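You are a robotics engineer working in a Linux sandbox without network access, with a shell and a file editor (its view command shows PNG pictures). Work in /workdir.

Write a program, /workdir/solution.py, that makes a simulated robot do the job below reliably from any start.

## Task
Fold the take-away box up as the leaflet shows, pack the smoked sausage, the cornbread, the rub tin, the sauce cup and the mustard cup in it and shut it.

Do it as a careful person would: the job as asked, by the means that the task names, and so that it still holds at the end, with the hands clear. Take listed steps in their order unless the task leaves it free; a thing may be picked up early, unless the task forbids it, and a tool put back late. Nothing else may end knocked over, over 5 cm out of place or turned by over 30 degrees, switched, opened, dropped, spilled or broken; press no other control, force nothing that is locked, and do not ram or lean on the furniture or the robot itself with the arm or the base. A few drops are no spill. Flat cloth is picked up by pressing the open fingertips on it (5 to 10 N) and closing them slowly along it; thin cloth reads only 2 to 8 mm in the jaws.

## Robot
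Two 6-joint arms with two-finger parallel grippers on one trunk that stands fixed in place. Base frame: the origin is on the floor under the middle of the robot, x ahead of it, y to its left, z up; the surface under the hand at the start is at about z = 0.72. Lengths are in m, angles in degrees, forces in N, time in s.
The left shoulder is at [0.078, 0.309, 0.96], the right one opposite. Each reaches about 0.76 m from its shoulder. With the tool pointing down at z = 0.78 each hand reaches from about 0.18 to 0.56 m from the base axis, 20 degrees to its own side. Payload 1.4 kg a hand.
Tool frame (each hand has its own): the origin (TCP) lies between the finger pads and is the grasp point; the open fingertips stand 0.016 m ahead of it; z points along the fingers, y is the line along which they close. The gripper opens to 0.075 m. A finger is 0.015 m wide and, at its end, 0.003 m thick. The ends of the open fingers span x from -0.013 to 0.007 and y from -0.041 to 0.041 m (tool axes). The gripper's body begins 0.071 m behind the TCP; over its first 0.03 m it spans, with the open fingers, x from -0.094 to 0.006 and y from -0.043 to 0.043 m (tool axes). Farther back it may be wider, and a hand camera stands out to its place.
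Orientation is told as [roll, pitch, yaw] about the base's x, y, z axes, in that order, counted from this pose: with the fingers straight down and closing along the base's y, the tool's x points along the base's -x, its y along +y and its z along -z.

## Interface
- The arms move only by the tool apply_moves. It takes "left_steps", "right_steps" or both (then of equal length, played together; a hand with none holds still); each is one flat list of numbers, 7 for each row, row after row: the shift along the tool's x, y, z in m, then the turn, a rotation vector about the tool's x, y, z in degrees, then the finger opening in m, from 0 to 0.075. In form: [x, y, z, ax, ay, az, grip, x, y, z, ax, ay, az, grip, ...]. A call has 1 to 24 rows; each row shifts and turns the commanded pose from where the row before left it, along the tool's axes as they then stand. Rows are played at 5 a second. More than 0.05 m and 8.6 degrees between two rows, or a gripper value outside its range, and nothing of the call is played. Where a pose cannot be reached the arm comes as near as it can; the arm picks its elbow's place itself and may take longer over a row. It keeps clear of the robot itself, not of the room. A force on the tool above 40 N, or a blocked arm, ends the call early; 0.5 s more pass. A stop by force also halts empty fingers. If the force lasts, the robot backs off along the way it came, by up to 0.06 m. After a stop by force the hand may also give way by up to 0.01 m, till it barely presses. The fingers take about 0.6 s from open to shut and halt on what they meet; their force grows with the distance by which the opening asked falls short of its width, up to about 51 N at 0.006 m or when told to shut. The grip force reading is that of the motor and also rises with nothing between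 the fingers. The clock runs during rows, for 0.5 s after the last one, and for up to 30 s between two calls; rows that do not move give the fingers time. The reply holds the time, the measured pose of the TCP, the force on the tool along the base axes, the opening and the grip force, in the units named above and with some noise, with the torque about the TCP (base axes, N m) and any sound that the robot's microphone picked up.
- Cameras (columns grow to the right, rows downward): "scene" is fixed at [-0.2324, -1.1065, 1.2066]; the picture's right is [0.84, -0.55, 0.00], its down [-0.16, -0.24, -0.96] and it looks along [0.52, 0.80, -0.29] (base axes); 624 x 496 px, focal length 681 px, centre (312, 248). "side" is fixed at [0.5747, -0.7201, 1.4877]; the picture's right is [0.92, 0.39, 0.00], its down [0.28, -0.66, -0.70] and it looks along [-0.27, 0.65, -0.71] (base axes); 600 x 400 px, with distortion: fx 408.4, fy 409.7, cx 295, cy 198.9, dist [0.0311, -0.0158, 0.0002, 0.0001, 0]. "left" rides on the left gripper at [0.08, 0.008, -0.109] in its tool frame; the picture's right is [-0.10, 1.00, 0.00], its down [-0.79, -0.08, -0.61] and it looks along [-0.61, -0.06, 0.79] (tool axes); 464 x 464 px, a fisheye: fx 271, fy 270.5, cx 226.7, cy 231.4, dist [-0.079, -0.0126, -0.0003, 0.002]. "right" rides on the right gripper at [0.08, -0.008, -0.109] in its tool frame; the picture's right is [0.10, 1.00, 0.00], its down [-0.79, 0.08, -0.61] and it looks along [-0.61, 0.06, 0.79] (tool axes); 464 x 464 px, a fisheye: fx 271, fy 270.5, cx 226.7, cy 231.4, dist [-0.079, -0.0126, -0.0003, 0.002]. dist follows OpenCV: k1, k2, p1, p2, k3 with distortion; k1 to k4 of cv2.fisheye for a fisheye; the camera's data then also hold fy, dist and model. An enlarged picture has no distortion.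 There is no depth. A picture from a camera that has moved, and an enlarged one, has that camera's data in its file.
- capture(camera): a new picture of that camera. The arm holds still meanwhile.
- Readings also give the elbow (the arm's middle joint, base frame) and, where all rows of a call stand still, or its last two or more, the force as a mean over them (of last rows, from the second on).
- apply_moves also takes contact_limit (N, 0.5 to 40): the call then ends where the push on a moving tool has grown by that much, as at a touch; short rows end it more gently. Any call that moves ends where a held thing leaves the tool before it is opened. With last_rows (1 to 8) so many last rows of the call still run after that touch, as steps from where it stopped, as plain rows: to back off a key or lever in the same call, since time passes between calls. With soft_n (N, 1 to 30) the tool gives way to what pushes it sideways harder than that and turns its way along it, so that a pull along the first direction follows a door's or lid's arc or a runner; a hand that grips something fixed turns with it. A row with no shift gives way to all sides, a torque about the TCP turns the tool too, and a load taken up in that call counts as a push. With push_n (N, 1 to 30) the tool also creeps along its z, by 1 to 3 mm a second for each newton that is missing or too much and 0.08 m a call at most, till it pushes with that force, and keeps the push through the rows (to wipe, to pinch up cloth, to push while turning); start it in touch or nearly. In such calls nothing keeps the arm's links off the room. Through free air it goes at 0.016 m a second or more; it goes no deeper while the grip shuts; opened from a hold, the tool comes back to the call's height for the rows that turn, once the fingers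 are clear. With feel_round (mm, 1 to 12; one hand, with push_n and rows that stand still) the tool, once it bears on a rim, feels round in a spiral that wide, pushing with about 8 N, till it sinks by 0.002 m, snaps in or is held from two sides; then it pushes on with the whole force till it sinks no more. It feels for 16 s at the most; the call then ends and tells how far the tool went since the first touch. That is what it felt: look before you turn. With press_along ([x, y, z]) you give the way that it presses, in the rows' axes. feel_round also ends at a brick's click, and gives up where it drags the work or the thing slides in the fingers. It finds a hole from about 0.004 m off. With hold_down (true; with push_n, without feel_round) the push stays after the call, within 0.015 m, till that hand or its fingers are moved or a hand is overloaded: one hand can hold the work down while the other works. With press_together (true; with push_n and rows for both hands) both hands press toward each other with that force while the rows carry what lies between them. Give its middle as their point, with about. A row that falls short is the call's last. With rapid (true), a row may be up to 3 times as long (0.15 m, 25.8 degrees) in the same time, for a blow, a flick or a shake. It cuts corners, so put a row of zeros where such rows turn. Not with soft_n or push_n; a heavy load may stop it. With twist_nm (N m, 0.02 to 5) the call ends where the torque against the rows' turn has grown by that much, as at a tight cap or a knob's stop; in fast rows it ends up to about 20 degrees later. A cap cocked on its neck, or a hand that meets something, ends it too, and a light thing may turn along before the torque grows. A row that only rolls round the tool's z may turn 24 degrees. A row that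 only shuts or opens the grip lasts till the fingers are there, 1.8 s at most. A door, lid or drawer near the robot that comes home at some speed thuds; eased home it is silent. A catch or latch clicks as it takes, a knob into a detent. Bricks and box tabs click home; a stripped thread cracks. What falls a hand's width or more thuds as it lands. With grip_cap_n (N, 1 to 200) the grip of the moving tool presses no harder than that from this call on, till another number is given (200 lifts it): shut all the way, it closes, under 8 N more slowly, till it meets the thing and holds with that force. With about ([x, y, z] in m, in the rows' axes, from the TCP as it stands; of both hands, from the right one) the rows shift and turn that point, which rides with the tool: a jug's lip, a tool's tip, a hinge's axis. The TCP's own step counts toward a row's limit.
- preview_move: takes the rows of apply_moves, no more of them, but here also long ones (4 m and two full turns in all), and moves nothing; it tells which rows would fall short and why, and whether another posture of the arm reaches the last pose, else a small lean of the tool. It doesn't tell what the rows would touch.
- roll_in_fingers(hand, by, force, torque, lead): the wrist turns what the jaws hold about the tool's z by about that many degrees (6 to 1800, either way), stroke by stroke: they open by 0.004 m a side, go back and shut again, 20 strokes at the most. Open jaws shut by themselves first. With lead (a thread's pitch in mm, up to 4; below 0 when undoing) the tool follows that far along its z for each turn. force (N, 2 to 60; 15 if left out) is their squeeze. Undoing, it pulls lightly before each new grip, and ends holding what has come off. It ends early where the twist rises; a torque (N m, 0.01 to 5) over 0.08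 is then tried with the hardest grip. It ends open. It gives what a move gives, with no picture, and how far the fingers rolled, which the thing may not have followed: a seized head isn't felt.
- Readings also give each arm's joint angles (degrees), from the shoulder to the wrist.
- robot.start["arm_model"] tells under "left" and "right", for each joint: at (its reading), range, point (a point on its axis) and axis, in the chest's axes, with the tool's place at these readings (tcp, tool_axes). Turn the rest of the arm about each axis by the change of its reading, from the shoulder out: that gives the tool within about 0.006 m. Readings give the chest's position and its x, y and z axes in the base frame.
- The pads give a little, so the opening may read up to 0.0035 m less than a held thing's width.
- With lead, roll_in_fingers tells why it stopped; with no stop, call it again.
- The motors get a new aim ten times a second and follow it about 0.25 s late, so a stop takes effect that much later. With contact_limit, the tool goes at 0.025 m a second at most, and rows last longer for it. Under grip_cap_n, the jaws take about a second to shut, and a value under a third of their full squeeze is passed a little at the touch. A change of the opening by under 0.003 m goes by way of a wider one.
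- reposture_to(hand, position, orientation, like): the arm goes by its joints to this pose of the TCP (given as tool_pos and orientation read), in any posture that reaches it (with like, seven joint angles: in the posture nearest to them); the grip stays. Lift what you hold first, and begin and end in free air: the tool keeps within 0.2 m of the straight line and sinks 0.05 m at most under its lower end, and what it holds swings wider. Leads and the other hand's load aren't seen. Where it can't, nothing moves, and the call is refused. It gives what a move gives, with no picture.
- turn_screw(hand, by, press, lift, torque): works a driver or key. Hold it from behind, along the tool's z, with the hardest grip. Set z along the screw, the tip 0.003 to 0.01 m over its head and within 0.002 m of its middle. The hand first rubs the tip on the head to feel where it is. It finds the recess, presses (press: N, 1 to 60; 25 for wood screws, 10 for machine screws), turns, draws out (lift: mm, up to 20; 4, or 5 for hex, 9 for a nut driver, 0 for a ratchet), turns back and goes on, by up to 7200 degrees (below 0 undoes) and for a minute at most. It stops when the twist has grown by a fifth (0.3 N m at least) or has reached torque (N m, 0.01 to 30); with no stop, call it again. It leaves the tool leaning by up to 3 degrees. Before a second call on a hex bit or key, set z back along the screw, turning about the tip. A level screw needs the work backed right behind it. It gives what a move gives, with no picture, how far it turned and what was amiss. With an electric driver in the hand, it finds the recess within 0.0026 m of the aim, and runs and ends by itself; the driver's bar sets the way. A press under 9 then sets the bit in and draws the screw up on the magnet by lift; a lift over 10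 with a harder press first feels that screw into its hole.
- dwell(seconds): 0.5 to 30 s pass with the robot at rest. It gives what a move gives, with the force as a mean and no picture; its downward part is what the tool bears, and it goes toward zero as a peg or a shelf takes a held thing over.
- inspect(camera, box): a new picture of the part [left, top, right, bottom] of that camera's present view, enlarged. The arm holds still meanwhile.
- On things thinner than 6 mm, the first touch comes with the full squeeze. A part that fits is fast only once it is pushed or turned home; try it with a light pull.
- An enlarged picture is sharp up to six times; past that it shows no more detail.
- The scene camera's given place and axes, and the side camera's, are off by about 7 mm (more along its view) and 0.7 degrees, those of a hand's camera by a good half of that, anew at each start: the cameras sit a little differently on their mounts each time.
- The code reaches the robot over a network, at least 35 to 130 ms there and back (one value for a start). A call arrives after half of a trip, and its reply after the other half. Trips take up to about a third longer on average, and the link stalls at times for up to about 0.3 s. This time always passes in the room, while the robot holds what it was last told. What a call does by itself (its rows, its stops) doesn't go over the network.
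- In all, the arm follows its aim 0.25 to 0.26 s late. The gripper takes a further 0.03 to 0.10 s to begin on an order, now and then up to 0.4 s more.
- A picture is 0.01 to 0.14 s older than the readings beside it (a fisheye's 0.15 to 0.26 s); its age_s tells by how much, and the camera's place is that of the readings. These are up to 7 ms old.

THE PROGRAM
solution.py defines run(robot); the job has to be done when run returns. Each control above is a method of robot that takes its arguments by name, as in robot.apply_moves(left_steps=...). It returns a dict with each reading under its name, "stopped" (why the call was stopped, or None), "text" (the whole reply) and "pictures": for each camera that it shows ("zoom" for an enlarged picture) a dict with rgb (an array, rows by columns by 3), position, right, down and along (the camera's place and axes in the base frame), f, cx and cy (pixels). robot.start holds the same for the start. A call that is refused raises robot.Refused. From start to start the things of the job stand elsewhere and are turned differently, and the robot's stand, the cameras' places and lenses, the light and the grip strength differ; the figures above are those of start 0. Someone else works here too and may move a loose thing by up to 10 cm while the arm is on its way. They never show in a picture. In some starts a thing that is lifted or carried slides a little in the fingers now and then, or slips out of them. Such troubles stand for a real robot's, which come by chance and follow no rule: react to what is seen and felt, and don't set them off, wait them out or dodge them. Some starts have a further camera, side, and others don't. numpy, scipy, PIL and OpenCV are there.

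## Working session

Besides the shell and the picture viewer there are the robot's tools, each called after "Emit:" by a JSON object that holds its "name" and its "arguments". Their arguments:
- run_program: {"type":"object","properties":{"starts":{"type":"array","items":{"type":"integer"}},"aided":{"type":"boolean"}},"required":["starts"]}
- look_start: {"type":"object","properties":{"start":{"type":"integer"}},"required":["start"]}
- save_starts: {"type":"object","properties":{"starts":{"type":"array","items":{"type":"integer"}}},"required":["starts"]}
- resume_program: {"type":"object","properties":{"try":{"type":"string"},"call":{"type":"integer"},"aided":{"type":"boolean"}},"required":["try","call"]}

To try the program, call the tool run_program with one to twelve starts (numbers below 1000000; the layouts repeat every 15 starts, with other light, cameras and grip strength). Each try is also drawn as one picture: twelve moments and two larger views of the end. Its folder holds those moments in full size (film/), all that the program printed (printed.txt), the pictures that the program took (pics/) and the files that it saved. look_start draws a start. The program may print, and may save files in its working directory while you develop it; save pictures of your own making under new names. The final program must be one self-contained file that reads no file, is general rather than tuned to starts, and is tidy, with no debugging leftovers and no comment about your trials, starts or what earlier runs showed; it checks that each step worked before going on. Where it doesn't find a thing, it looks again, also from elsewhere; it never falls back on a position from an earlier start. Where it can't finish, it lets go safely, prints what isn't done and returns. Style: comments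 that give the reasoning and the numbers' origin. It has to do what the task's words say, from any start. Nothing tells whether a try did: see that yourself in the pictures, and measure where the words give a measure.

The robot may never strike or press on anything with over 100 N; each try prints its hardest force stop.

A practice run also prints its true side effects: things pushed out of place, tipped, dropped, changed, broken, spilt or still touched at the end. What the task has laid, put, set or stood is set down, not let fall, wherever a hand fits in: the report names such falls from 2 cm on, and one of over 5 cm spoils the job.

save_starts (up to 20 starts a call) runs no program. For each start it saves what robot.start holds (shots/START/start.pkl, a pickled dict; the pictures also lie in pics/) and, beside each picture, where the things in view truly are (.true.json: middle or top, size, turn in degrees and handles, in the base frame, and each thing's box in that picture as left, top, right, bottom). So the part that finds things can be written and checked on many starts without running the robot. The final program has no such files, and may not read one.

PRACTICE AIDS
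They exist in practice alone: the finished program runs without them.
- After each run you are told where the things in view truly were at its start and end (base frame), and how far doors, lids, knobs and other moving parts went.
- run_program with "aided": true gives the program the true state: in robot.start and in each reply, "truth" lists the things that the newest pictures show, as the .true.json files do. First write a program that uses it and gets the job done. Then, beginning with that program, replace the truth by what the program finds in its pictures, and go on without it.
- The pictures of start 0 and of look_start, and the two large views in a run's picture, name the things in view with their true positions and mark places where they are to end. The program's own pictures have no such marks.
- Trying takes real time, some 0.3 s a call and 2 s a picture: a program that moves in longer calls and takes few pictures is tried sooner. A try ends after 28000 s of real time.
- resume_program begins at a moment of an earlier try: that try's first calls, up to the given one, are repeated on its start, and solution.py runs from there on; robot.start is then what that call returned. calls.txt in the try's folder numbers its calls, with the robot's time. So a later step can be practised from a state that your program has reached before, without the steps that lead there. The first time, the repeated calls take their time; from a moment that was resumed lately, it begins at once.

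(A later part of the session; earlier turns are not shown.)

```bash
cd /workdir && cat src/box.py src/job.py
```

```text
# ---------------------------------------------------------------- the box

# Box frame: origin on the table under the floor's middle, y toward the lid, x across. Panels are given as they
# lie in the flat blank: parent, a point on the crease, the way the panel extends from it, and its outline.
CARD = 0.003
PANELS = {'floor': (None, None, None, [(-.1015, -.089), (.1015, -.089), (.1015, .089), (-.1015, .089)])}
for name, parent, y0, y1, w0, w1 in (('front', 'floor', -.089, -.142, .102, .102), ('top', 'front', -.142, -.149, .0985, .0985),
                                     ('inner', 'top', -.149, -.1997, .0985, .096), ('back', 'floor', .089, .142, .102, .102),
                                     ('lid', 'back', .142, .310, .097, .097), ('flap', 'lid', .310, .356, .095, .082)):
    PANELS[name] = (parent, (0, y0), (0, np.sign(y0)), [(-w0, y0), (w0, y0), (w1, y1), (-w1, y1)])
for x, tag in ((1, '+'), (-1, '-')):
    PANELS['side' + tag] = ('floor', (.1015 * x, 0), (x, 0), np.multiply([(.1015, -.0857), (.1545, -.0857), (.1545, .0857), (.1015, .0857)], (x, 1)))
    for y, end in ((-1, 'front ear'), (1, 'back ear')):
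        PANELS[end + tag] = ('side' + tag, (.129 * x, .0857 * y), (0, y),
                             np.multiply([(.105, .0857), (.153, .0857), (.153, .126), (.141, .1455), (.105, .1455)], (x, y)))
    PANELS['wing' + tag] = ('lid', (.097 * x, .242), (x, 0), np.multiply(
        [(.097, .149), (.108, .152), (.122, .164), (.134, .18), (.142, .198), (.142, .286), (.097, .304)], (x, 1)))


def unfold(angles):
    """For each panel, the transform from its place in the flat blank to its place at these crease angles (degrees)."""
    T = {'floor': np.eye(4)}
    for name, (parent, point, out, _) in PANELS.items():
        if parent:
            p = np.array([*point, CARD / 2])
            R = rv(rad(angles.get(name, 0)) * np.array([out[1], -out[0], 0.0]))
            T[name] = T[parent] @ pose(p - R @ p, R)
    return T


def slabs(B, angles, without=()):
    """The panels as (pose, half size) of cuboids in the base frame."""
    out = []
    for name, T in unfold(angles).items():
        if name not in without:
            low, high = np.min(PANELS[name][3], 0), np.max(PANELS[name][3], 0)
            out.append((B @ T @ pose([*(low + high) / 2, CARD / 2]), np.array([*(high - low) / 2, CARD / 2])))
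    return out


# ---------------------------------------------------------------- getting about and looking

ATTITUDES = attitudes()
LEAN = np.degrees(np.arccos(np.clip(-ATTITUDES[:, 2, 2], -1, 1)))
NEAR, FAR = (0.007, 0.004, 0.002), (0.02, 0.012, 0.007, 0.004, 0.002)


class Bench:
    """The two arms, and what is known of the box and the things round it."""

    def __init__(self, robot):
        self.rig = Rig(robot)
        self.sight = Sight(self.rig.arms)
        self.B = np.eye(4)
        self.angles = {name: 0.0 for name in PANELS if name != 'floor'}
        self.fixed, self.bare, self.rough = [], None, False

    def card(self, without=(), **angles):
        return slabs(self.B, {**self.angles, **angles}, without)

    def hinge(self, name, **angles):
        """Frame of a crease: origin on it, x along the parent panel outward, z the parent's inner normal, y along it."""
        parent, point, out, _ = PANELS[name]
        return self.B @ unfold({**self.angles, **angles})[parent] @ pose([*point, CARD / 2], turn(2, np.arctan2(out[1], out[0])))

    def inland(self, p):
        """How far inside the bare table these points lie."""
        cells = np.clip(np.rint((p[..., :2] - GRID[0, 0, :2]) / CELL).astype(int), 0, np.array(self.bare.shape) - 1)
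        return self.bare[cells[..., 0], cells[..., 1]]

    def home(self, arm):
        return ik(pose([0.3, -0.36 * arm.s, 0.95], DOWN), arm.s)[0]

    def travel(self, arm, goal, grip=None, margin=0.015):
        other = self.rig.other(arm)
        way = route(arm, goal, self.card() + self.fixed, balls(other.qd, other.s, other.grip), margin)
        if way is None:
            raise Trouble('no free way for the %s arm' % arm.side)
        for q in way:
            arm.swing(q, grip=grip)
        self.rig.run()

    def bring(self, *plans):
        """Takes the arms to the first poses of their plans; an arm without one makes way if it has to."""
        rig = self.rig
        rig.run()
        things = self.card() + self.fixed
        now = {arm: balls(arm.qd, arm.s, arm.grip) for arm in rig.arms}
        goal, grips = {plan.arm: plan.q[0] for plan in plans}, {plan.arm: plan.grip for plan in plans}
        for arm in rig.arms:
            if arm not in goal and arm_gap(now[arm], plans[0].C).min() < 0.05:
                goal[arm] = self.home(arm)
        for order in ([*goal], [*goal][::-1]):
            where, ways = dict(now), []
            for arm in order:
                there = balls(goal[arm], arm.s, grips.get(arm, arm.grip))
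                ways.append(route(arm, goal[arm], things, where[rig.other(arm)]) if arm_gap(there, where[rig.other(arm)]) > 0.01 else None)
                where[arm] = there
                if ways[-1] is None:
                    break
            else:
                for arm, way in zip(order, ways):
                    for q in way:
                        arm.swing(q, grip=grips.get(arm))
                    rig.run()
                return
        for arm in sorted(rig.arms, key=lambda arm: -arm.aim[2, 3]):
            self.travel(arm, self.home(arm))
        for plan in plans:
            self.travel(plan.arm, plan.q[0], plan.grip)

    def recover(self):
        """After a step that went wrong: both hands let go and rise, and their commands are set anew."""
        rig = self.rig
        for arm in rig.arms:
            arm.rows, arm.qd, arm.push = [], arm.q, np.zeros(3)
            arm.stay(3, grip=min(arm.width + 0.03, OPEN) if arm.width > 0.001 else 0)
            T = arm.T
            rises = [pose(h * UP + d * unit([0.06, -0.3 * arm.s, T[2, 3]] - T[:3, 3])) @ T for h in (max(0.85 - T[2, 3], 0.01), 0.05) for d in (0, 0.03, 0.07)]
            arm.line(next((U for U in rises if ik(U, arm.s)[1] > 0.03), T), v=0.1)
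        try:
            rig.run(grip_cap_n=200)
        except Trouble:
            pass
        for arm in rig.arms:
            rig.sync(arm, [pose(h * UP) @ arm.T for h in (0.005, 0.02, 0.04)] + [fk(self.home(arm), arm.s)])

    def shot(self, arm):
        self.rig.rest()
        picture = self.rig.call('capture', camera=arm.side)['pictures'][arm.side]
        return arm, arm.qs, picture

    def believe(self, x, P):
        self.sight.x, self.sight.P, self.B = x, P, box_pose(x[12:])
        for arm in self.rig.arms:
            off = x[self.sight.joints(arm)]
            arm.qd, arm.off = arm.qd + off - arm.off, off

    def known(self):
        """The panels whose place follows from the floor's: those still flat, and the locked front wall."""
        places = unfold(self.angles)
        return [name for name in PANELS if places[name][2, 2] > 0.9999 and abs(places[name][2, 3]) < 1e-3]

    def use(self, shot, least=18):
        """Refines the state with a picture, if the box shows in it about where it is expected."""
        fits = []
        for reaches in (NEAR, FAR, (0.04, 0.028) + FAR):
            fits.append(self.sight.weigh(*shot, self.angles, self.known(), reaches))
            if fits[-1][0] >= least and fits[-1][1] > 0.8:
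                break
        count, share, x, P = max(fits, key=lambda fit: fit[0] * (1.1 if fit is fits[0] else 1))
        self.looked(shot, count, share, x)
        if count >= least and share > 0.6:
            self.believe(x, P)
            return True
        return False

    def look(self, arm):
        self.sight.loosen(0.002, 0.6)
        shot = self.shot(arm)
        return shot if self.use(shot) else None

    def lookout(self, arm, inward, height=1.05):
        """A pose high over the table, turned that many degrees toward the other arm."""
        R = RZ(inward * arm.s)
        return pose(np.array([0.06, -0.3 * arm.s, height]) + 0.3 * R[:, 0], R @ RY(-12) @ DOWN)

    def survey(self):
        """Finds the cameras' mounts, the blank, the joints' offsets and what else stands on the table."""
        rig, sight = self.rig, self.sight
        shots = [(arm, arm.qs, rig.robot.start['pictures'][arm.side]) for arm in rig.arms]
        rig.sync(rig.left, [self.lookout(rig.left, a, h) for h in (1.05, 1.0) for a in (-28, -10, 10)])
        rig.sync(rig.right, [self.lookout(rig.right, a, h) for h in (1.05, 1.0) for a in (-28, -10, 10)])
        for rounds in (((-28, 38), (38, -28)), ((0, 12), (-50, 55))):
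            for turns in rounds:
                for arm, inward in zip(rig.arms, turns):
                    arm.swing(ik(self.lookout(arm, inward), arm.s)[0])
                shots += [self.shot(arm) for arm in rig.arms]
            for arm in rig.arms:
                mounts = [find_mount(picture, arm.s, arm.width) for by, _, picture in shots if by is arm]
                sight.mounts[arm.s] = max(mounts, key=lambda mount: mount[1])[0]
            guesses = [(shot, np.r_[sight.x[:12], place]) for shot in shots[2:] for place in spot_blank(View(shot[2], sight.camera(*shot[:2])))]
            fits = [sight.weigh(*shot, {}, list(PANELS), FAR, x) + (shot,) for shot, x in guesses]
            count, share, x, P, first = max(fits, key=lambda fit: fit[0] * fit[1] ** 2)
            if count > 70 and share > 0.75:
                break
        else:
            raise Trouble('the blank is not to be seen')
        self.believe(x, P)
        left = [shot for shot in shots[::-1] if shot is not first]
        for least in (70, 25):
            left = [shot for shot in left if not self.use(shot, least)]
        self.views = [View(picture, sight.camera(arm, qs)) for arm, qs, picture in shots]
        self.fixed, self.bare = map_table(self.views)


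# ---------------------------------------------------------------- folding

REACH = {'side': 0.053, 'inner': 0.0507, 'wing': 0.045, 'flap': 0.046}
NOTHING = (np.inf,)
PIN = 13
CREASE = 0.004
TWISTED = 35
TUCK = {'front ear': 146, 'back ear': 154}


class Folder(Bench):
    def holds(self, arm, spots, card, widths=(OPEN,)):
        """Ways to pin the flat card with the fingertips."""
        R = (self.B[:3, :3] @ RZ(np.arange(0, 360, 15))[:, None] @ RY([0, 15, -15, 30, -30, 45, -45]) @ DOWN).reshape(-1, 3, 3)
        p = apply(self.B, [[[*spot, h] for h in (0.085, CARD)] for spot in spots])
        T = tip_at(p[:, None], R[None, :, None]).reshape(-1, 2, 4, 4)
        cost = np.tile(0.5 * (1 - R[:, 2, 2] ** 2), len(spots)) + np.repeat(short(self.inland(p[:, 1]), 0.04, 0.055), len(R))
        return [plan for width in widths for plan in
                options(arm, T, width, cost + 3 * (OPEN - width), [[], card], self.fixed, 700, self.B, [0 * UP, -PIN * UP])]

    def with_hold(self, plans, spots, card, widths=(OPEN,)):
        """The best of these plans for one arm together with a way for the other to pin the box, on one of the spots."""
        if not plans:
            return NOTHING
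        other = self.rig.other(plans[0].arm)
        if self.rough:
            # A hand pins well up to 0.5 m from its arm's column.
            return (alone(plans)[0] + short(0.58 - norm(apply(self.B, np.c_[spots, np.zeros(len(spots))]) - [0.06, -0.3 * other.s, TABLE]).min(), 0, 0.08),)
        return pair(plans, self.holds(other, spots, card, widths))

    def press(self, plan):
        self.look(plan.arm)
        T = self.B @ plan.T[1]
        plan.arm.line(pose(0.01 * UP) @ T).line(T, v=0.04).stay(2, push=-3 * UP, at=TIP).stay(3, push=-PIN * UP)

    def check_pinned(self, arm):
        if apply(arm.T, TIP)[2] > TABLE + 0.012 or arm.force[2] < 0.4 * -arm.push[2]:
            raise Trouble('the %s hand does not pin the card' % arm.side)

    def lift(self, plan):
        plan.arm.stay(2, push=np.zeros(3)).line(self.B @ plan.T[0])
        self.rig.run()

    def plan_pinch(self, name, roll=36):
        H, r = self.hinge(name), REACH[name.rstrip('+-')]
        # The inner fingertip's place and the jaws' opening: over the panel, down, rolled, and at the end of the fold.
        inside, widths = r + 0.007 - OPEN, np.array([OPEN, OPEN, 0.05, 0.015])
        ways, costs = [], []
        for along in (0, -0.03, 0.03):
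            bare = short(self.inland(apply(H, [inside + OPEN, along, 0])), 0.002, 0.012)
            spots = apply(H, [[inside, along, 0.07], [inside, along, 0], [inside, along, 0], [inside if name == 'inner' else -r, along, 0]])
            for lean in (0, -12, 12, -24, 24, -36, 36):
                for side in (1, -1):
                    R = H[:3, :3] @ RY([0, 0, -roll, -roll]) @ RX(lean) @ RZ(90 * side) @ DOWN
                    ways.append(tip_at(spots, R, TIP + np.outer(widths, [0, side / 2, 0])))
                    costs.append((lean / 30) ** 2 + abs(along) * 5 + bare)
        ways = np.array(ways)
        pushes = np.outer([0, 22, 20, 16], -UP)
        card = self.card([name, 'top', 'front'], **{side: min(self.angles[side], 88) for side in ('side+', 'side-')})
        return alone([p for arm in self.rig.arms for p in options(arm, ways, widths, np.array(costs), [card] * 4, self.fixed, 8, self.B, pushes)])

    def pinch_up(self, name, plan, roll=30):
        """Lifts a flat panel with one hand: one fingertip pins the card inside the crease, the other squeezes
        the panel's cut edge and takes it along as the hand rolls."""
        arm, side = plan.arm, 1 - 2 * (plan.index % 2)
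        H, T, inner = self.hinge(name), self.B @ plan.T[1], TIP + [0, side * OPEN / 2, 0]
        # A leaning fingertip lands on its corner, and the outer one has 3 mm farther to go than the inner.
        T = pose((0.0065 * abs(T[2, 0]) + 0.0015) * UP) @ T
        self.approach(arm, tip_at(apply(T, inner), rv(rad(2.3) * H[:3, 1]) @ T[:3, :3], inner))
        width = OPEN - 0.011
        pin = np.array([0, side * width / 2, 0])
        arm.stay(3, push=-5 * UP, at=TIP + 0.3 * pin).stay(1, grip=width)
        self.rig.run(grip_cap_n=8)
        self.note('closed', arm)
        # From here on the aim is where the hand has got to, so that only the planned push bears on the card.
        spot, R = apply(arm.T, TIP + pin), arm.T[:3, :3]
        rolls = np.r_[0, 1.5, 3, 4.5, np.arange(6, roll + 1, 3)]
        poses = tip_at(spot, rv(-np.outer(rad(rolls), H[:3, 1])) @ R, TIP + pin)
        pushes = [arm.most(ik(U, arm.s)[0], -26 * UP, TIP + pin) for U in poses]
        arm.line(poses[0], n=3, push=pushes[0], at=TIP + 0.75 * pin).stay(1, grip=REACH[name.rstrip('+-')] - 0.006)
        # The pin slides on the card at about 0.65 of its push, and the edge slides off the pad under 11 N or so.
        self.rig.run(grip_cap_n=float(np.clip(0.56 * norm(pushes[0]), 11, 14)))
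        self.note('shut P%.0f-%.0f lean%.0f' % (norm(pushes[0]), norm(pushes[-1]), np.degrees(np.arcsin(T[2, 0]))), arm)
        for a, U, push in zip(rolls[1:], poses[1:], pushes[1:]):
            arm.line(U, n=1, push=push, at=TIP + min(0.75 + a / 12, 1) * pin)
< truncated lines 284-416 >
...   def push_to(angles, share=1.0):
            """Plays a part of the stroke, the pinning hand pushing against it, and tells the angle that the tip then stands for."""
            for a, T in zip(angles, at(angles)):
                push = share * self.side_push(name, a, first)
                arm.line(T, n=1, push=arm.most(arm.qd, push, TIP))
                hold.arm.stay(1, push=-PIN * UP - 0.5 * push * [1, 1, 0])
            self.rig.run()
            slid = (apply(hold.arm.T, TIP) - pinned) * [1, 1, 0]
            A = np.arange(20, 181.0)
            tips, tip = apply(inv(H) @ at(A), TIP), apply(inv(H), apply(arm.T, TIP) - slid)
            felt = np.interp(np.arctan2(tip[2], tip[0]) % (2 * np.pi), np.arctan2(tips[:, 2], tips[:, 0]) % (2 * np.pi), A)
            self.note('aim %d felt %.0f r %.0f slid %.0f' % (angles[-1], felt, norm(tip[::2]) * 1e3, norm(slid) * 1e3), arm)
            if norm(slid) > 0.015 or not 0.02 < norm(tip[::2]) < 0.066:
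                raise Trouble('the %s does not follow the finger' % name)
            return felt

        arm.line(at([first])[0], n=2, push=-2.5 * H[:3, 0], at=TIP)
        hold.arm.stay(2)
        aim, felt = end, push_to(np.linspace(first, end, 3 + int((end - first) / 11))[1:])
        # Past 137 degrees the wall's ears meet the flat end walls, and give way only by and by.
        for _ in range(4):
            aim = min(aim + np.clip(end - felt - 3, -4, 10), 185)
            felt = push_to([aim] * 8)
        A = np.linspace(aim, kept - 12, 6)[1:]
        for a, T in zip(A, at(A)):
            arm.line(T, n=1, push=self.side_push(name, a, kept) * np.clip((a - kept) / 60, 0, 0.6))
        hold.arm.stay(3, push=-PIN * UP)
        arm.shift(0.06 * UP + 0.01 * H[:3, 0])
        self.rig.run()
        self.lift(hold)
        self.angles[name] = kept
        self.measure(arm, name)
        self.measure(hold.arm, name)

    def wall_grips(self, name, y=0.0):
        """Tool poses that grip a standing side wall from above, 18 mm deep, leaning along it."""
        H = self.hinge(name) @ pose([0, 0, 0], RY(-self.angles[name]))
        R = (H[:3, :3] @ RZ([0, 15, -15, 30, -30, 45, -45])[:, None] @ RY(-90) @ RZ([90, -90])).reshape(-1, 3, 3)
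        return tip_at(apply(H, [0.033, 0, 0]) + y * self.B[:3, 1], R)

    def plan_drag(self, goal):
        """A standing wall is a handle; a flat blank is slid with two fingertips."""
        D, ways, plans = goal @ inv(self.B), [], []
        for name in ('side+', 'side-'):
            if self.angles[name] > 60:
                ways.append((self.wall_grips(name), 0.04, [name], 0 * UP))
        if not ways:
            R = (RZ(np.arange(0, 360, 15))[:, None] @ RY([0, 15, -15, 30, -30]) @ DOWN).reshape(-1, 3, 3)
            spots = [p for p in apply(self.B, [(x, y, CARD) for x in (0, 0.05, -0.05) for y in (0, 0.08, 0.2)]) if self.inland(np.array([p, apply(D, p)])).min() > 0.045]
            ways = [(tip_at(p, R), OPEN, list(PANELS), -PIN * UP) for p in spots]
        for T, width, held, push in ways:
            T = np.stack([pose(0.07 * UP) @ T, T, D @ T, pose(0.07 * UP) @ D @ T], 1)
            plans += [p for arm in self.rig.arms for p in options(arm, T, width, 1 - T[:, 0, 2, 2] ** 2, [[], self.card(held), [], []],
                                                                   self.fixed, 8, self.B, [0 * UP, push, push, 0 * UP])]
        return alone(plans)

    def drag(self, goal, plan):
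        """Takes the box to the pose goal on the table."""
        arm = plan.arm
        self.bring(plan)
        if plan.grip == OPEN:
            self.press(plan)
            self.rig.run()
            before, end = arm.T, goal @ plan.T[1]
            # The card slides on the wood at about 0.45 of the push.
            arm.stay(2, push=PIN * (0.45 * unit(end[:3, 3] - before[:3, 3]) - UP)).line(end, v=0.06, w=12).stay(3, push=-PIN * UP)
            self.rig.run()
        else:
            self.look(arm)
            arm.line(self.B @ plan.T[1], v=0.1)
            self.rig.settle(arm)
            before = arm.T
            arm.stay(1, grip=0.0).line(pose(0.002 * UP) @ goal @ plan.T[1], v=0.08, w=15)
            self.rig.settle(arm)
        self.note('slid', arm)
        B = arm.T @ inv(before) @ self.B
        self.believe(np.r_[self.sight.x[:12], B[:2, 3], np.arctan2(B[1, 0], B[0, 0])], self.sight.P)
        arm.stay(2, grip=plan.grip, push=0 * UP).shift(0.07 * UP)
        self.sight.loosen(0.01, 3)
        self.look(arm)

    def ear_grip(self, name, lean, flip):
        """The ear's crease, and the tool's pose on the ear in that frame."""
        side = PANELS[name][0]
        H = self.hinge(name, **{side: np.clip(self.angles[side] + 2, 70, 87)})
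        up = np.sign(H[2, 1])
        return H, tip_at(np.array([0.036, 0.006 * up, 0]), RZ(lean) @ RX(90 * up) @ RZ(flip))

    def ear_spots(self, name):
        return [(0, -np.sign(PANELS[name][2][1]) * d) for d in (0.0, 0.03, 0.06, 0.12, 0.17) if d < 0.1 or not self.angles['front']]

    def plan_ear(self, name):
        """The wrist hasn't the travel for every twist, so an ear that stands back may be straightened first."""
        leans, flips = np.tile([0, 12, -12, 24, -24], 2), np.repeat([0, 180], 5)
        H, G = self.ear_grip(name, leans, flips)
        first, card = self.angles[name], [self.card([name])] * 7
        spots = self.ear_spots(name)
        first = max(first, 10) if self.rough else first
        twists = {arm: [] for arm in self.rig.arms}
        # How far the jaws are ahead of the ear as they close, where the twist ends, and what that choice costs.
        for lead, end, toll in ((20, 115, 0), (35, 115, 0.4), (35, 95, 0.8), (20, 75, 1.5))[:3 + (first < 0)]:
            T = H @ pose([0, 0, 0], RY(-np.linspace(first + lead, end, 6))) @ G[:, None]
            T = np.concatenate([pose(0.05 * UP) @ T[:, :1], T], 1)
            for arm in self.rig.arms:
                for twist in options(arm, T, np.r_[0.04, 0.04, [0.003] * 5], toll + (leans / 40) ** 2, card, self.fixed, frame=self.B):
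                    twist.choice = leans[twist.index], flips[twist.index], lead, end
                    twists[arm].append(twist)
        return min((self.with_hold(plans, spots, card[0]) for plans in twists.values()), key=lambda b: b[0])

    def fold_ear(self, name, twist, hold):
        """Grips an ear from above and twists it round its crease; a push would tip the side wall in instead."""
        arm, (*choice, lead, end) = twist.arm, twist.choice
        self.bring(hold, twist)
        self.press(hold)
        self.measure(arm, name)
        (H, G), first = self.ear_grip(name, *choice), self.angles[name]
        at = lambda a: H @ pose([0, 0, 0], RY(-a)) @ G
        arm.line(tip_at(apply(at(first + 5), TIP), at(first + lead)[:3, :3]), v=0.1)
        self.rig.settle(arm)
        self.note('ready', arm, hold.arm)
        arm.line(at(first + lead), n=3, grip=0.0).stay(1)
        for a in np.linspace(first + lead, end, int((end - first) / 8))[1:]:
            arm.line(at(a), n=1)
        self.rig.run()
        self.note('twisted', arm)
        self.rig.call('dwell', seconds=2)
        kept = 0.55 * (end - 8) + 0.3 * min(first, 0)
        for a in np.linspace(end, kept, 9)[1:]:
            arm.line(at(a), n=1)
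        arm.stay(1, grip=0.025).shift(0.05 * UP)
        self.rig.run()
        self.lift(hold)
        self.angles[name] = kept
        self.measure(arm, name)

    def tuck_poses(self, name, R, angles):
        """Tool poses (one row of them for each orientation R, in the ear's crease frame) and openings at which one finger
        has pushed the ear round to these angles, 42 mm from its crease, while the other backs the side wall."""
        H, a = self.hinge(name), rad(angles)
        x = 0.042 * np.cos(a) + 0.0075 + CARD / 2 * np.sin(a)
        z = 0.042 * np.sin(a) - CARD / 2 * np.cos(a) - 0.006 * np.clip(3 * np.cos(a), 0, 1)
        widths = np.where(angles < 90, 0.045, z + CARD / 2)
        return H @ tip_at(np.c_[x, 0 * a + 0.006 * np.sign(H[2, 1]), z - widths / 2], R[:, None]), widths

    def plan_tuck(self, name):
        up = np.sign(self.hinge(name)[2, 1])
        leans = np.array([(along, across) for along in (0, 15, -15, 30, -30) for across in (0, 10, -10)])
        R = np.concatenate([RZ(leans[:, 0]) @ RY(twist) @ RX(90 * up + leans[:, 1]) @ RZ(flip) for flip in (0, 180) for twist in (0, 20, -20)])
        T, widths = self.tuck_poses(name, R, np.linspace(max(self.angles[name], TWISTED) - 25, TUCK[name[:-1]], 5))
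        T, card = np.concatenate([pose(0.05 * UP) @ T[:, :1], T], 1), self.card([name, PANELS[name][0]])
        cost = np.tile(((leans / [40, 15]) ** 2).sum(1), 6) + np.tile(np.repeat([0, 0.7, 0.7], len(leans)), 2)
        best = NOTHING
        for arm in self.rig.arms:
            tucks = options(arm, T, np.r_[widths[0], widths], cost, [card] * 6, self.fixed, frame=self.B)
            for tuck in tucks:
                tuck.choice = R[tuck.index]
            best = min(best, self.with_hold(tucks, self.ear_spots(name), self.card()), key=lambda b: b[0])
        return best

    def tuck_ear(self, name, tuck, hold):
        """Pushes a creased ear on and closes the jaws over it and its wall, so that it stays square."""
        arm, end = tuck.arm, TUCK[name[:-1]]
        self.bring(hold, tuck)
        self.press(hold)
        self.measure(arm, name)
        first, kept = self.angles[name], 0.6 * (end - 8)
        end += 1.5 * np.clip(kept - first, 0, 6) * (first > kept - 12)
        angles = np.r_[np.linspace(first - 25, end, int((end - first) / 10) + 4), np.linspace(end, kept - 15, 6)]
        (T,), widths = self.tuck_poses(name, tuck.choice[None], angles)
        arm.line(T[0], v=0.1)
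        self.rig.settle(arm)
        for U, width in zip(T[1:-6], widths[1:]):
            arm.line(U, n=1, grip=width)
        self.rig.run()
        self.note('tucked', arm)
        self.rig.call('dwell', seconds=4)
        for U, width in zip(T[-5:], widths[-5:]):
            arm.line(U, n=1, grip=width)
        arm.shift(0.05 * UP)
        self.rig.run()
        self.lift(hold)
        self.angles[name] = kept
        self.measure(arm, name)

    def curl(self, R, slant):
        """The stroke that rolls the front wall over: for each orientation R the tool's poses, and the openings, pushes and
        angles. Till near the end the hand slants back by so many degrees, which leaves room for the other one."""
        chain = ('front', 'top', 'inner')
        first = [self.angles[n] for n in chain]
        # Angles of the three creases; the tip's distance from the inner crease (mm); the push (N) and its slope below level.
        knots = np.array([[*first, 38, 2.5, -10], [*np.maximum(first, [18, 27, 22]), 38, 4, -5], [45, 42, 22, 33, 3.2, 12], [80, 44, 22, 28, 4, 25],
                          [90, 60, 24, 26, 6, 60], [90, 85, 28, 26, 7, 95], [90, 90, 48, 32, 7, 125], [90, 90, 68, 42, 7, 135]])
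        states = np.array([np.interp(np.arange(0, len(knots) - 0.9, 1 / 3), np.arange(len(knots)), k) for k in knots.T]).T
        ahead, T, widths, forces = self.B[:3, 1], [], [], []
        for i, (*bends, r, force, slope) in enumerate(states):
            back = rv(rad(slant) * np.interp(sum(bends), [200, 250], [1, 0]) * self.B[:3, 0])
            lead = self.sweep(self.hinge('inner', **dict(zip(chain, bends))), back @ R, REACH['inner'], [bends[2]],
                              overlap=REACH['inner'] - r / 1000, thick=0.0015)[:, 0]
            tip, across = apply(inv(self.B), apply(lead[0], TIP)), back @ ahead
            widths.append(min((tip[1] + np.interp(sum(bends), [210, 245], [0.122, 0.105])) / (across @ ahead), OPEN) if sum(bends) > 170 else np.interp(sum(bends), [65, 170], [0, 0.068]))
            T.append(pose(-across * (widths[-1] / 2 + 0.0015)) @ lead)
            forces.append(force * (ahead * np.cos(rad(slope)) - UP * np.sin(rad(slope))))
        return np.stack(T, 1), np.array(widths), forces, states

    def plan_front(self):
        leans = np.array([0, 12, -12, 24, -24, 36, -36])
        R = np.concatenate([self.B[:3, :3] @ RY(leans) @ RZ(flip) @ DOWN for flip in (0, 180)])
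        card, best = [self.card(('front', 'top', 'inner'))] * 10, NOTHING
        for arm in self.rig.arms:
            strokes = []
            for slant in (14, 28):
                T, widths, forces, _ = self.curl(R, slant)
                ready = pose(-0.008 * self.B[:3, 1]) @ T[:, :1]
                ways = np.concatenate([pose(0.07 * UP) @ ready, ready, T[:, ::3]], 1)
                for stroke in options(arm, ways, np.r_[0, 0, widths[::3]], np.tile((leans / 40) ** 2, 2) + slant / 60, card, self.fixed,
                                      40, self.B, [0 * UP] * 2 + forces[::3]):
                    stroke.choice = self.B[:3, :3].T @ R[stroke.index], slant
                    strokes.append(stroke)
            spots = [(x, y) for x in (0, 0.03, -0.03) for y in (0.035, 0.06)]
            best = min(best, self.with_hold(strokes, spots, card[0], (OPEN, 0.03)), key=lambda b: b[0])
        return best

    def roll_front(self, stroke, hold):
        """One stroke of one fingertip curls the front wall up and the inner wall over; the other finger then backs the
        front wall while the jaws squeeze the inner wall home."""
        arm = stroke.arm
        self.bring(hold, stroke)
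        self.press(hold)
        self.measure(arm, 'inner')
        (T,), widths, forces, states = self.curl((self.B[:3, :3] @ stroke.choice[0])[None], stroke.choice[1])
        ahead = self.B[:3, 1]
        ready = pose(-0.008 * ahead) @ T[0]
        self.approach(arm, ready)
        self.rig.run()
        self.note('ready', arm, hold.arm)
        arm.line(T[0], n=2, push=2.5 * ahead)
        for i in range(1, len(T)):
            arm.line(T[i], n=1, grip=widths[i], push=forces[i])
            if i % 3 == 0:
                self.rig.run(); self.note('%s %s' % (states[i].round(), (self.B[:3, :3].T @ arm.push).round(1)), arm)
        tips = apply(inv(self.B), apply(T[-1], TIP))
        at = lambda roll, z=0.011: tip_at(apply(self.B, [tips[0], -0.0855, z]), rv(rad(roll) * self.B[:3, 0]) @ T[-1][:3, :3])
        arm.line(at(0), n=4, grip=0.004, push=0 * UP)
        self.rig.run(grip_cap_n=20); self.note('closing', arm); snap(self, (0, -.07, .04), .09)
        for cap, roll, push in ((20, 4, 0), (20, 0, 0), (20, 0, 10), (8, 0, 14), (40, 5, 0), (40, -4, 0), (40, 5, 0), (15, 0, 20)):
            arm.line(at(roll), n=3, push=-push * UP).stay(2)
            self.rig.run(grip_cap_n=cap); click = self.rig.robot.heard[:]; self.note('cap %d roll %d push %d' % (cap, roll, push), arm)
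            if click: break
        snap(self, (0, -.07, .04), .09)
        self.rig.call('dwell', seconds=2); self.note('held', arm)
        arm.stay(3, push=np.zeros(3)).stay(1, grip=0.035).shift(0.07 * UP)
        self.rig.run(grip_cap_n=200)
        self.lift(hold)
        self.measure(arm, 'inner')
```

```bash
cd /workdir && sed -n 240,380p src/job.py
```

```text
        self.rig.run(grip_cap_n=float(np.clip(0.56 * norm(pushes[0]), 11, 14)))
        self.note('shut P%.0f-%.0f lean%.0f' % (norm(pushes[0]), norm(pushes[-1]), np.degrees(np.arcsin(T[2, 0]))), arm)
        for a, U, push in zip(rolls[1:], poses[1:], pushes[1:]):
            arm.line(U, n=1, push=push, at=TIP + min(0.75 + a / 12, 1) * pin)
        self.rig.run()
        self.note('rolled', arm)
        if arm.squeeze > 3:
            self.rig.call('dwell', seconds=3)
        arm.grip = OPEN
        arm.stay(2, push=0 * UP).shift(0.015 * UP + 0.008 * H[:3, 0])
        self.rig.run(grip_cap_n=200)
        arm.line(self.B @ plan.T[0])
        self.measure(arm, name)

    def crimp(self, name, plan, end, roll=36):
        """Folds a panel whose edge is off the table farther, with one hand: the inner fingertip pins the card, the outer
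        finger carries the edge up as the hand rolls, and once the edge can slide on it the jaws close over the panel."""
        arm, side, r, first = plan.arm, 1 - 2 * (plan.index % 2), REACH[name.rstrip('+-')], self.angles[name]
        H = self.hinge(name)
        level = inv(H) @ self.B @ plan.T[1]
        along = apply(level, TIP)[1]
        placed = min(OPEN - 0.007 - r * np.cos(rad(first)), r + 0.004)
        d = placed - 0.005
        inner = lambda w: TIP + [0, side * w / 2, 0]
        height = lambda rho: CARD / 2 + 0.003 * np.sin(rad(max(rho, 0)))

        def width(bend, rho):
            """The opening at which the outer finger bears on the panel: with its face on the edge, later its tip on the face."""
            a, z, rho = rad(bend - rho), height(rho), rad(rho)
            if a < np.pi / 2:
                return r * np.cos(a) + CARD / 2 * np.sin(a) + d * np.cos(rho) - z * np.sin(rho)
            return (CARD / 2 + d * np.sin(a + rho) + z * np.cos(a + rho)) / np.sin(a)

        def at(w, rho, h=0.0, d=d):
            return H @ tip_at(np.array([-d, along, height(rho) + h]), RY(-rho) @ level[:3, :3], inner(w))

        rhos = np.r_[-1, 1, np.linspace(4, roll, 8)]
        bends = rhos + np.degrees(np.arcsin(np.minimum(np.sin(rad(first)) + (d * np.sin(rad(rhos)) - 0.002) / r, np.sin(rad(max(first, 65))))))
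        widths = [width(*pair) for pair in zip(bends, rhos)]
        arm.line(at(OPEN, -1, max(r * np.sin(rad(first)), 0.012) + 0.008, placed), grip=OPEN).line(at(OPEN, -1, 0.012, placed))
        if first < 30:
            self.rig.settle(arm)
        arm.line(at(OPEN, -1, 0, placed), v=0.05, push=-2 * UP, at=inner(OPEN))
        # The jaws close on the edge before the pin presses, for its friction would hold them open.
        arm.grip = widths[0] - 0.002
        pin = lambda w, rho: arm.most(ik(at(w, rho), arm.s)[0], -(21 if first < 45 else 15) * UP - H[:3, 0], inner(w))
        arm.line(at(arm.grip, -1, 0, placed), n=3).line(at(widths[0], -1), n=3, push=pin(widths[0], -1), at=inner(widths[0]))
        self.rig.run(grip_cap_n=12)
        self.note('pinned d%.0f w%.0f' % (d * 1e3, widths[0] * 1e3), arm)
        arm.grip = widths[-1] - 0.008
        for w, rho in zip(widths[1:], rhos[1:]):
            arm.line(at(w, rho), n=1, at=inner(w), push=pin(w, rho))
        self.rig.run()
        self.note('rolled to %.0f w%.0f' % (bends[-1], widths[-1] * 1e3), arm)
        if bends[-1] > roll + 54 and end > roll + 90:
            # As far as the edge stays clear of the inner finger and the outer tip keeps a lever of 15 mm.
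            A = rad(np.arange(roll + 90, end + 1))
            clear = d + (r * np.sin(A) - height(roll)) * np.tan(rad(roll)) + r * np.cos(A) > 0.001
            top = np.degrees(A[clear & (d * np.sin(rad(roll)) / np.sin(A - rad(roll)) > 0.012)].max(initial=A[0]))
            last = width(top, roll)
            for w in np.linspace(arm.grip, last, max(2, int((arm.grip - last) / 0.004) + 1))[1:]:
                arm.line(at(w, roll), n=1, grip=w, at=inner(w), push=-16 * UP)
            self.rig.run(grip_cap_n=16)
            self.note('closed to %.0f w%.0f' % (top, last * 1e3), arm)
            if top > end - 15:
                self.rig.call('dwell', seconds=5)
                self.note('held', arm)
        arm.line(at(OPEN, roll, 0.002), n=3, grip=OPEN, push=0 * UP).line(at(OPEN, roll / 2, 0.03)).line(at(OPEN, 0, 0.07))
        self.rig.run(grip_cap_n=200)
        self.measure(arm, name)

    def sweep(self, H, R, reach, angles, along=0.0, overlap=0.013, thick=0.004):
        """Tool poses (one row of them for each orientation R) at which the shut fingertips have pushed a panel of
        that reach round its crease H to these angles: the finger's flank leads the edge, later its tip the face."""
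        local = H[:3, :3].T @ R
        upward = np.arctan2(-local[:, 2, 2], -local[:, 0, 2])[:, None]
        a = rad(angles)
        b = np.maximum(a, upward)
        ray = lambda a: np.stack([np.cos(a), 0 * a, np.sin(a)], -1)
        out = ray(b - np.pi / 2)
        stand_off = CARD / 2 + np.abs(out @ local[..., :2]) @ [0.0065, thick]
        p = reach * ray(a) - overlap * ray(b) + stand_off[..., None] * out + [0, along, 0]
        T = tip_at(apply(H, p), R[:, None])
        T[..., 2, 3] += np.maximum(0, TABLE + 0.003 + np.abs(T[..., 2, :2]) @ [0.0065, 0.003] - apply(T, TIP)[..., 2])
        return T

    def approach(self, arm, T):
        """Comes down to a pose near the table, setting the joints right while the tips are still free."""
        arm.line(pose(0.015 * UP) @ T)
        self.rig.settle(arm)
        arm.line(T, v=0.04)

    def side_push(self, name, a, kept):
        """The push that bends a side wall to the angle a from the one it has kept. At first it points inward more than up,
        so that the edge doesn't slide off the finger; from 90 degrees on it is square to the wall."""
        need = CREASE * (a - max(kept, 0.5 * (a - 12))) / (REACH['side'] - 0.013 * (a > 90))
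        up = rad(min(90 - a, np.interp(a, [20, 60, 90], [35, 25, 0])))
        return self.hinge(name)[:3, :3] @ [-np.cos(up), 0, np.sin(up)] * (1.5 + need / max(np.sin(rad(a) + up), 0.7))

    def plan_side(self, name, end=160):
        H, angles = self.hinge(name), np.linspace(max(self.angles[name], 12), end, 6)
        local = H[:3, :3].T @ ATTITUDES
        # The flank that meets the edge mustn't overhang it: the fingers' backs slope by 14 degrees, their webs by 45.
        overhang = np.degrees(np.arctan2(local[:, 0, 2], -local[:, 2, 2])) + 14 * np.abs(local[:, 0, 1]) + 45 * np.maximum(local[:, 0, 0], 0)
        use = (overhang < 20) & (np.arange(len(overhang)) % (1 + 2 * self.rough) == 0)
        R, cost = ATTITUDES[use], (LEAN[use] / 40) ** 2 + np.maximum(overhang[use] + 5, 0) / 25
        card = [self.card(**{name: a}) for a in angles[[0, 0, *range(6)]]]
        spots = apply(inv(self.B) @ H, [(-d, y, 0) for d in (0.1, 0.14) for y in (-0.045, 0, 0.045)])[:, :2]
        pushes = [0 * UP] * 2 + [1.15 * self.side_push(name, a, 0) for a in angles]
        best = NOTHING
        for arm in self.rig.arms:
            strokes = []
            for along in (0, 0.035, -0.035):
                T = self.sweep(H, R, REACH['side'], angles, along)
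                ready = pose(0.01 * H[:3, 0]) @ T[:, :1]
                T = np.concatenate([pose(0.075 * UP) @ ready, ready, T], 1)
                strokes += options(arm, T, 0.0, cost + abs(along) * 8, card, self.fixed, 2 if self.rough else 20, self.B, pushes)
            if strokes and min(p.cost for p in strokes) < best[0]:
                best = min(best, self.with_hold(strokes, spots, card[-1] + card[0]), key=lambda b: b[0])
        return best

    def fold_side(self, name, stroke, hold, end=160):
        """Pushes a side wall, whose edge is off the table, far round its crease and holds it there while the crease sets."""
        arm = stroke.arm
        self.bring(hold, stroke)
        self.press(hold)
        self.measure(arm, name)
        H, first, kept = self.hinge(name), self.angles[name], 0.61 * (end - 8)
        R, along = (self.B @ stroke.T[2])[:3, :3], apply(inv(H) @ self.B @ stroke.T[2], TIP)[1]
        at = lambda angles: self.sweep(H, R[None], REACH['side'], angles, along)[0]
        self.approach(arm, pose(0.01 * H[:3, 0]) @ at([first])[0])
        self.rig.run()
        self.note('ready', arm, hold.arm)
        self.check_pinned(hold.arm)
        pinned = apply(hold.arm.T, TIP)

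        def push_to(angles, share=1.0):
            """Plays a part of the stroke, the pinning hand pushing against it, and tells the angle that the tip then stands for."""
            for a, T in zip(angles, at(angles)):
                push = share * self.side_push(name, a, first)
                arm.line(T, n=1, push=arm.most(arm.qd, push, TIP))
```

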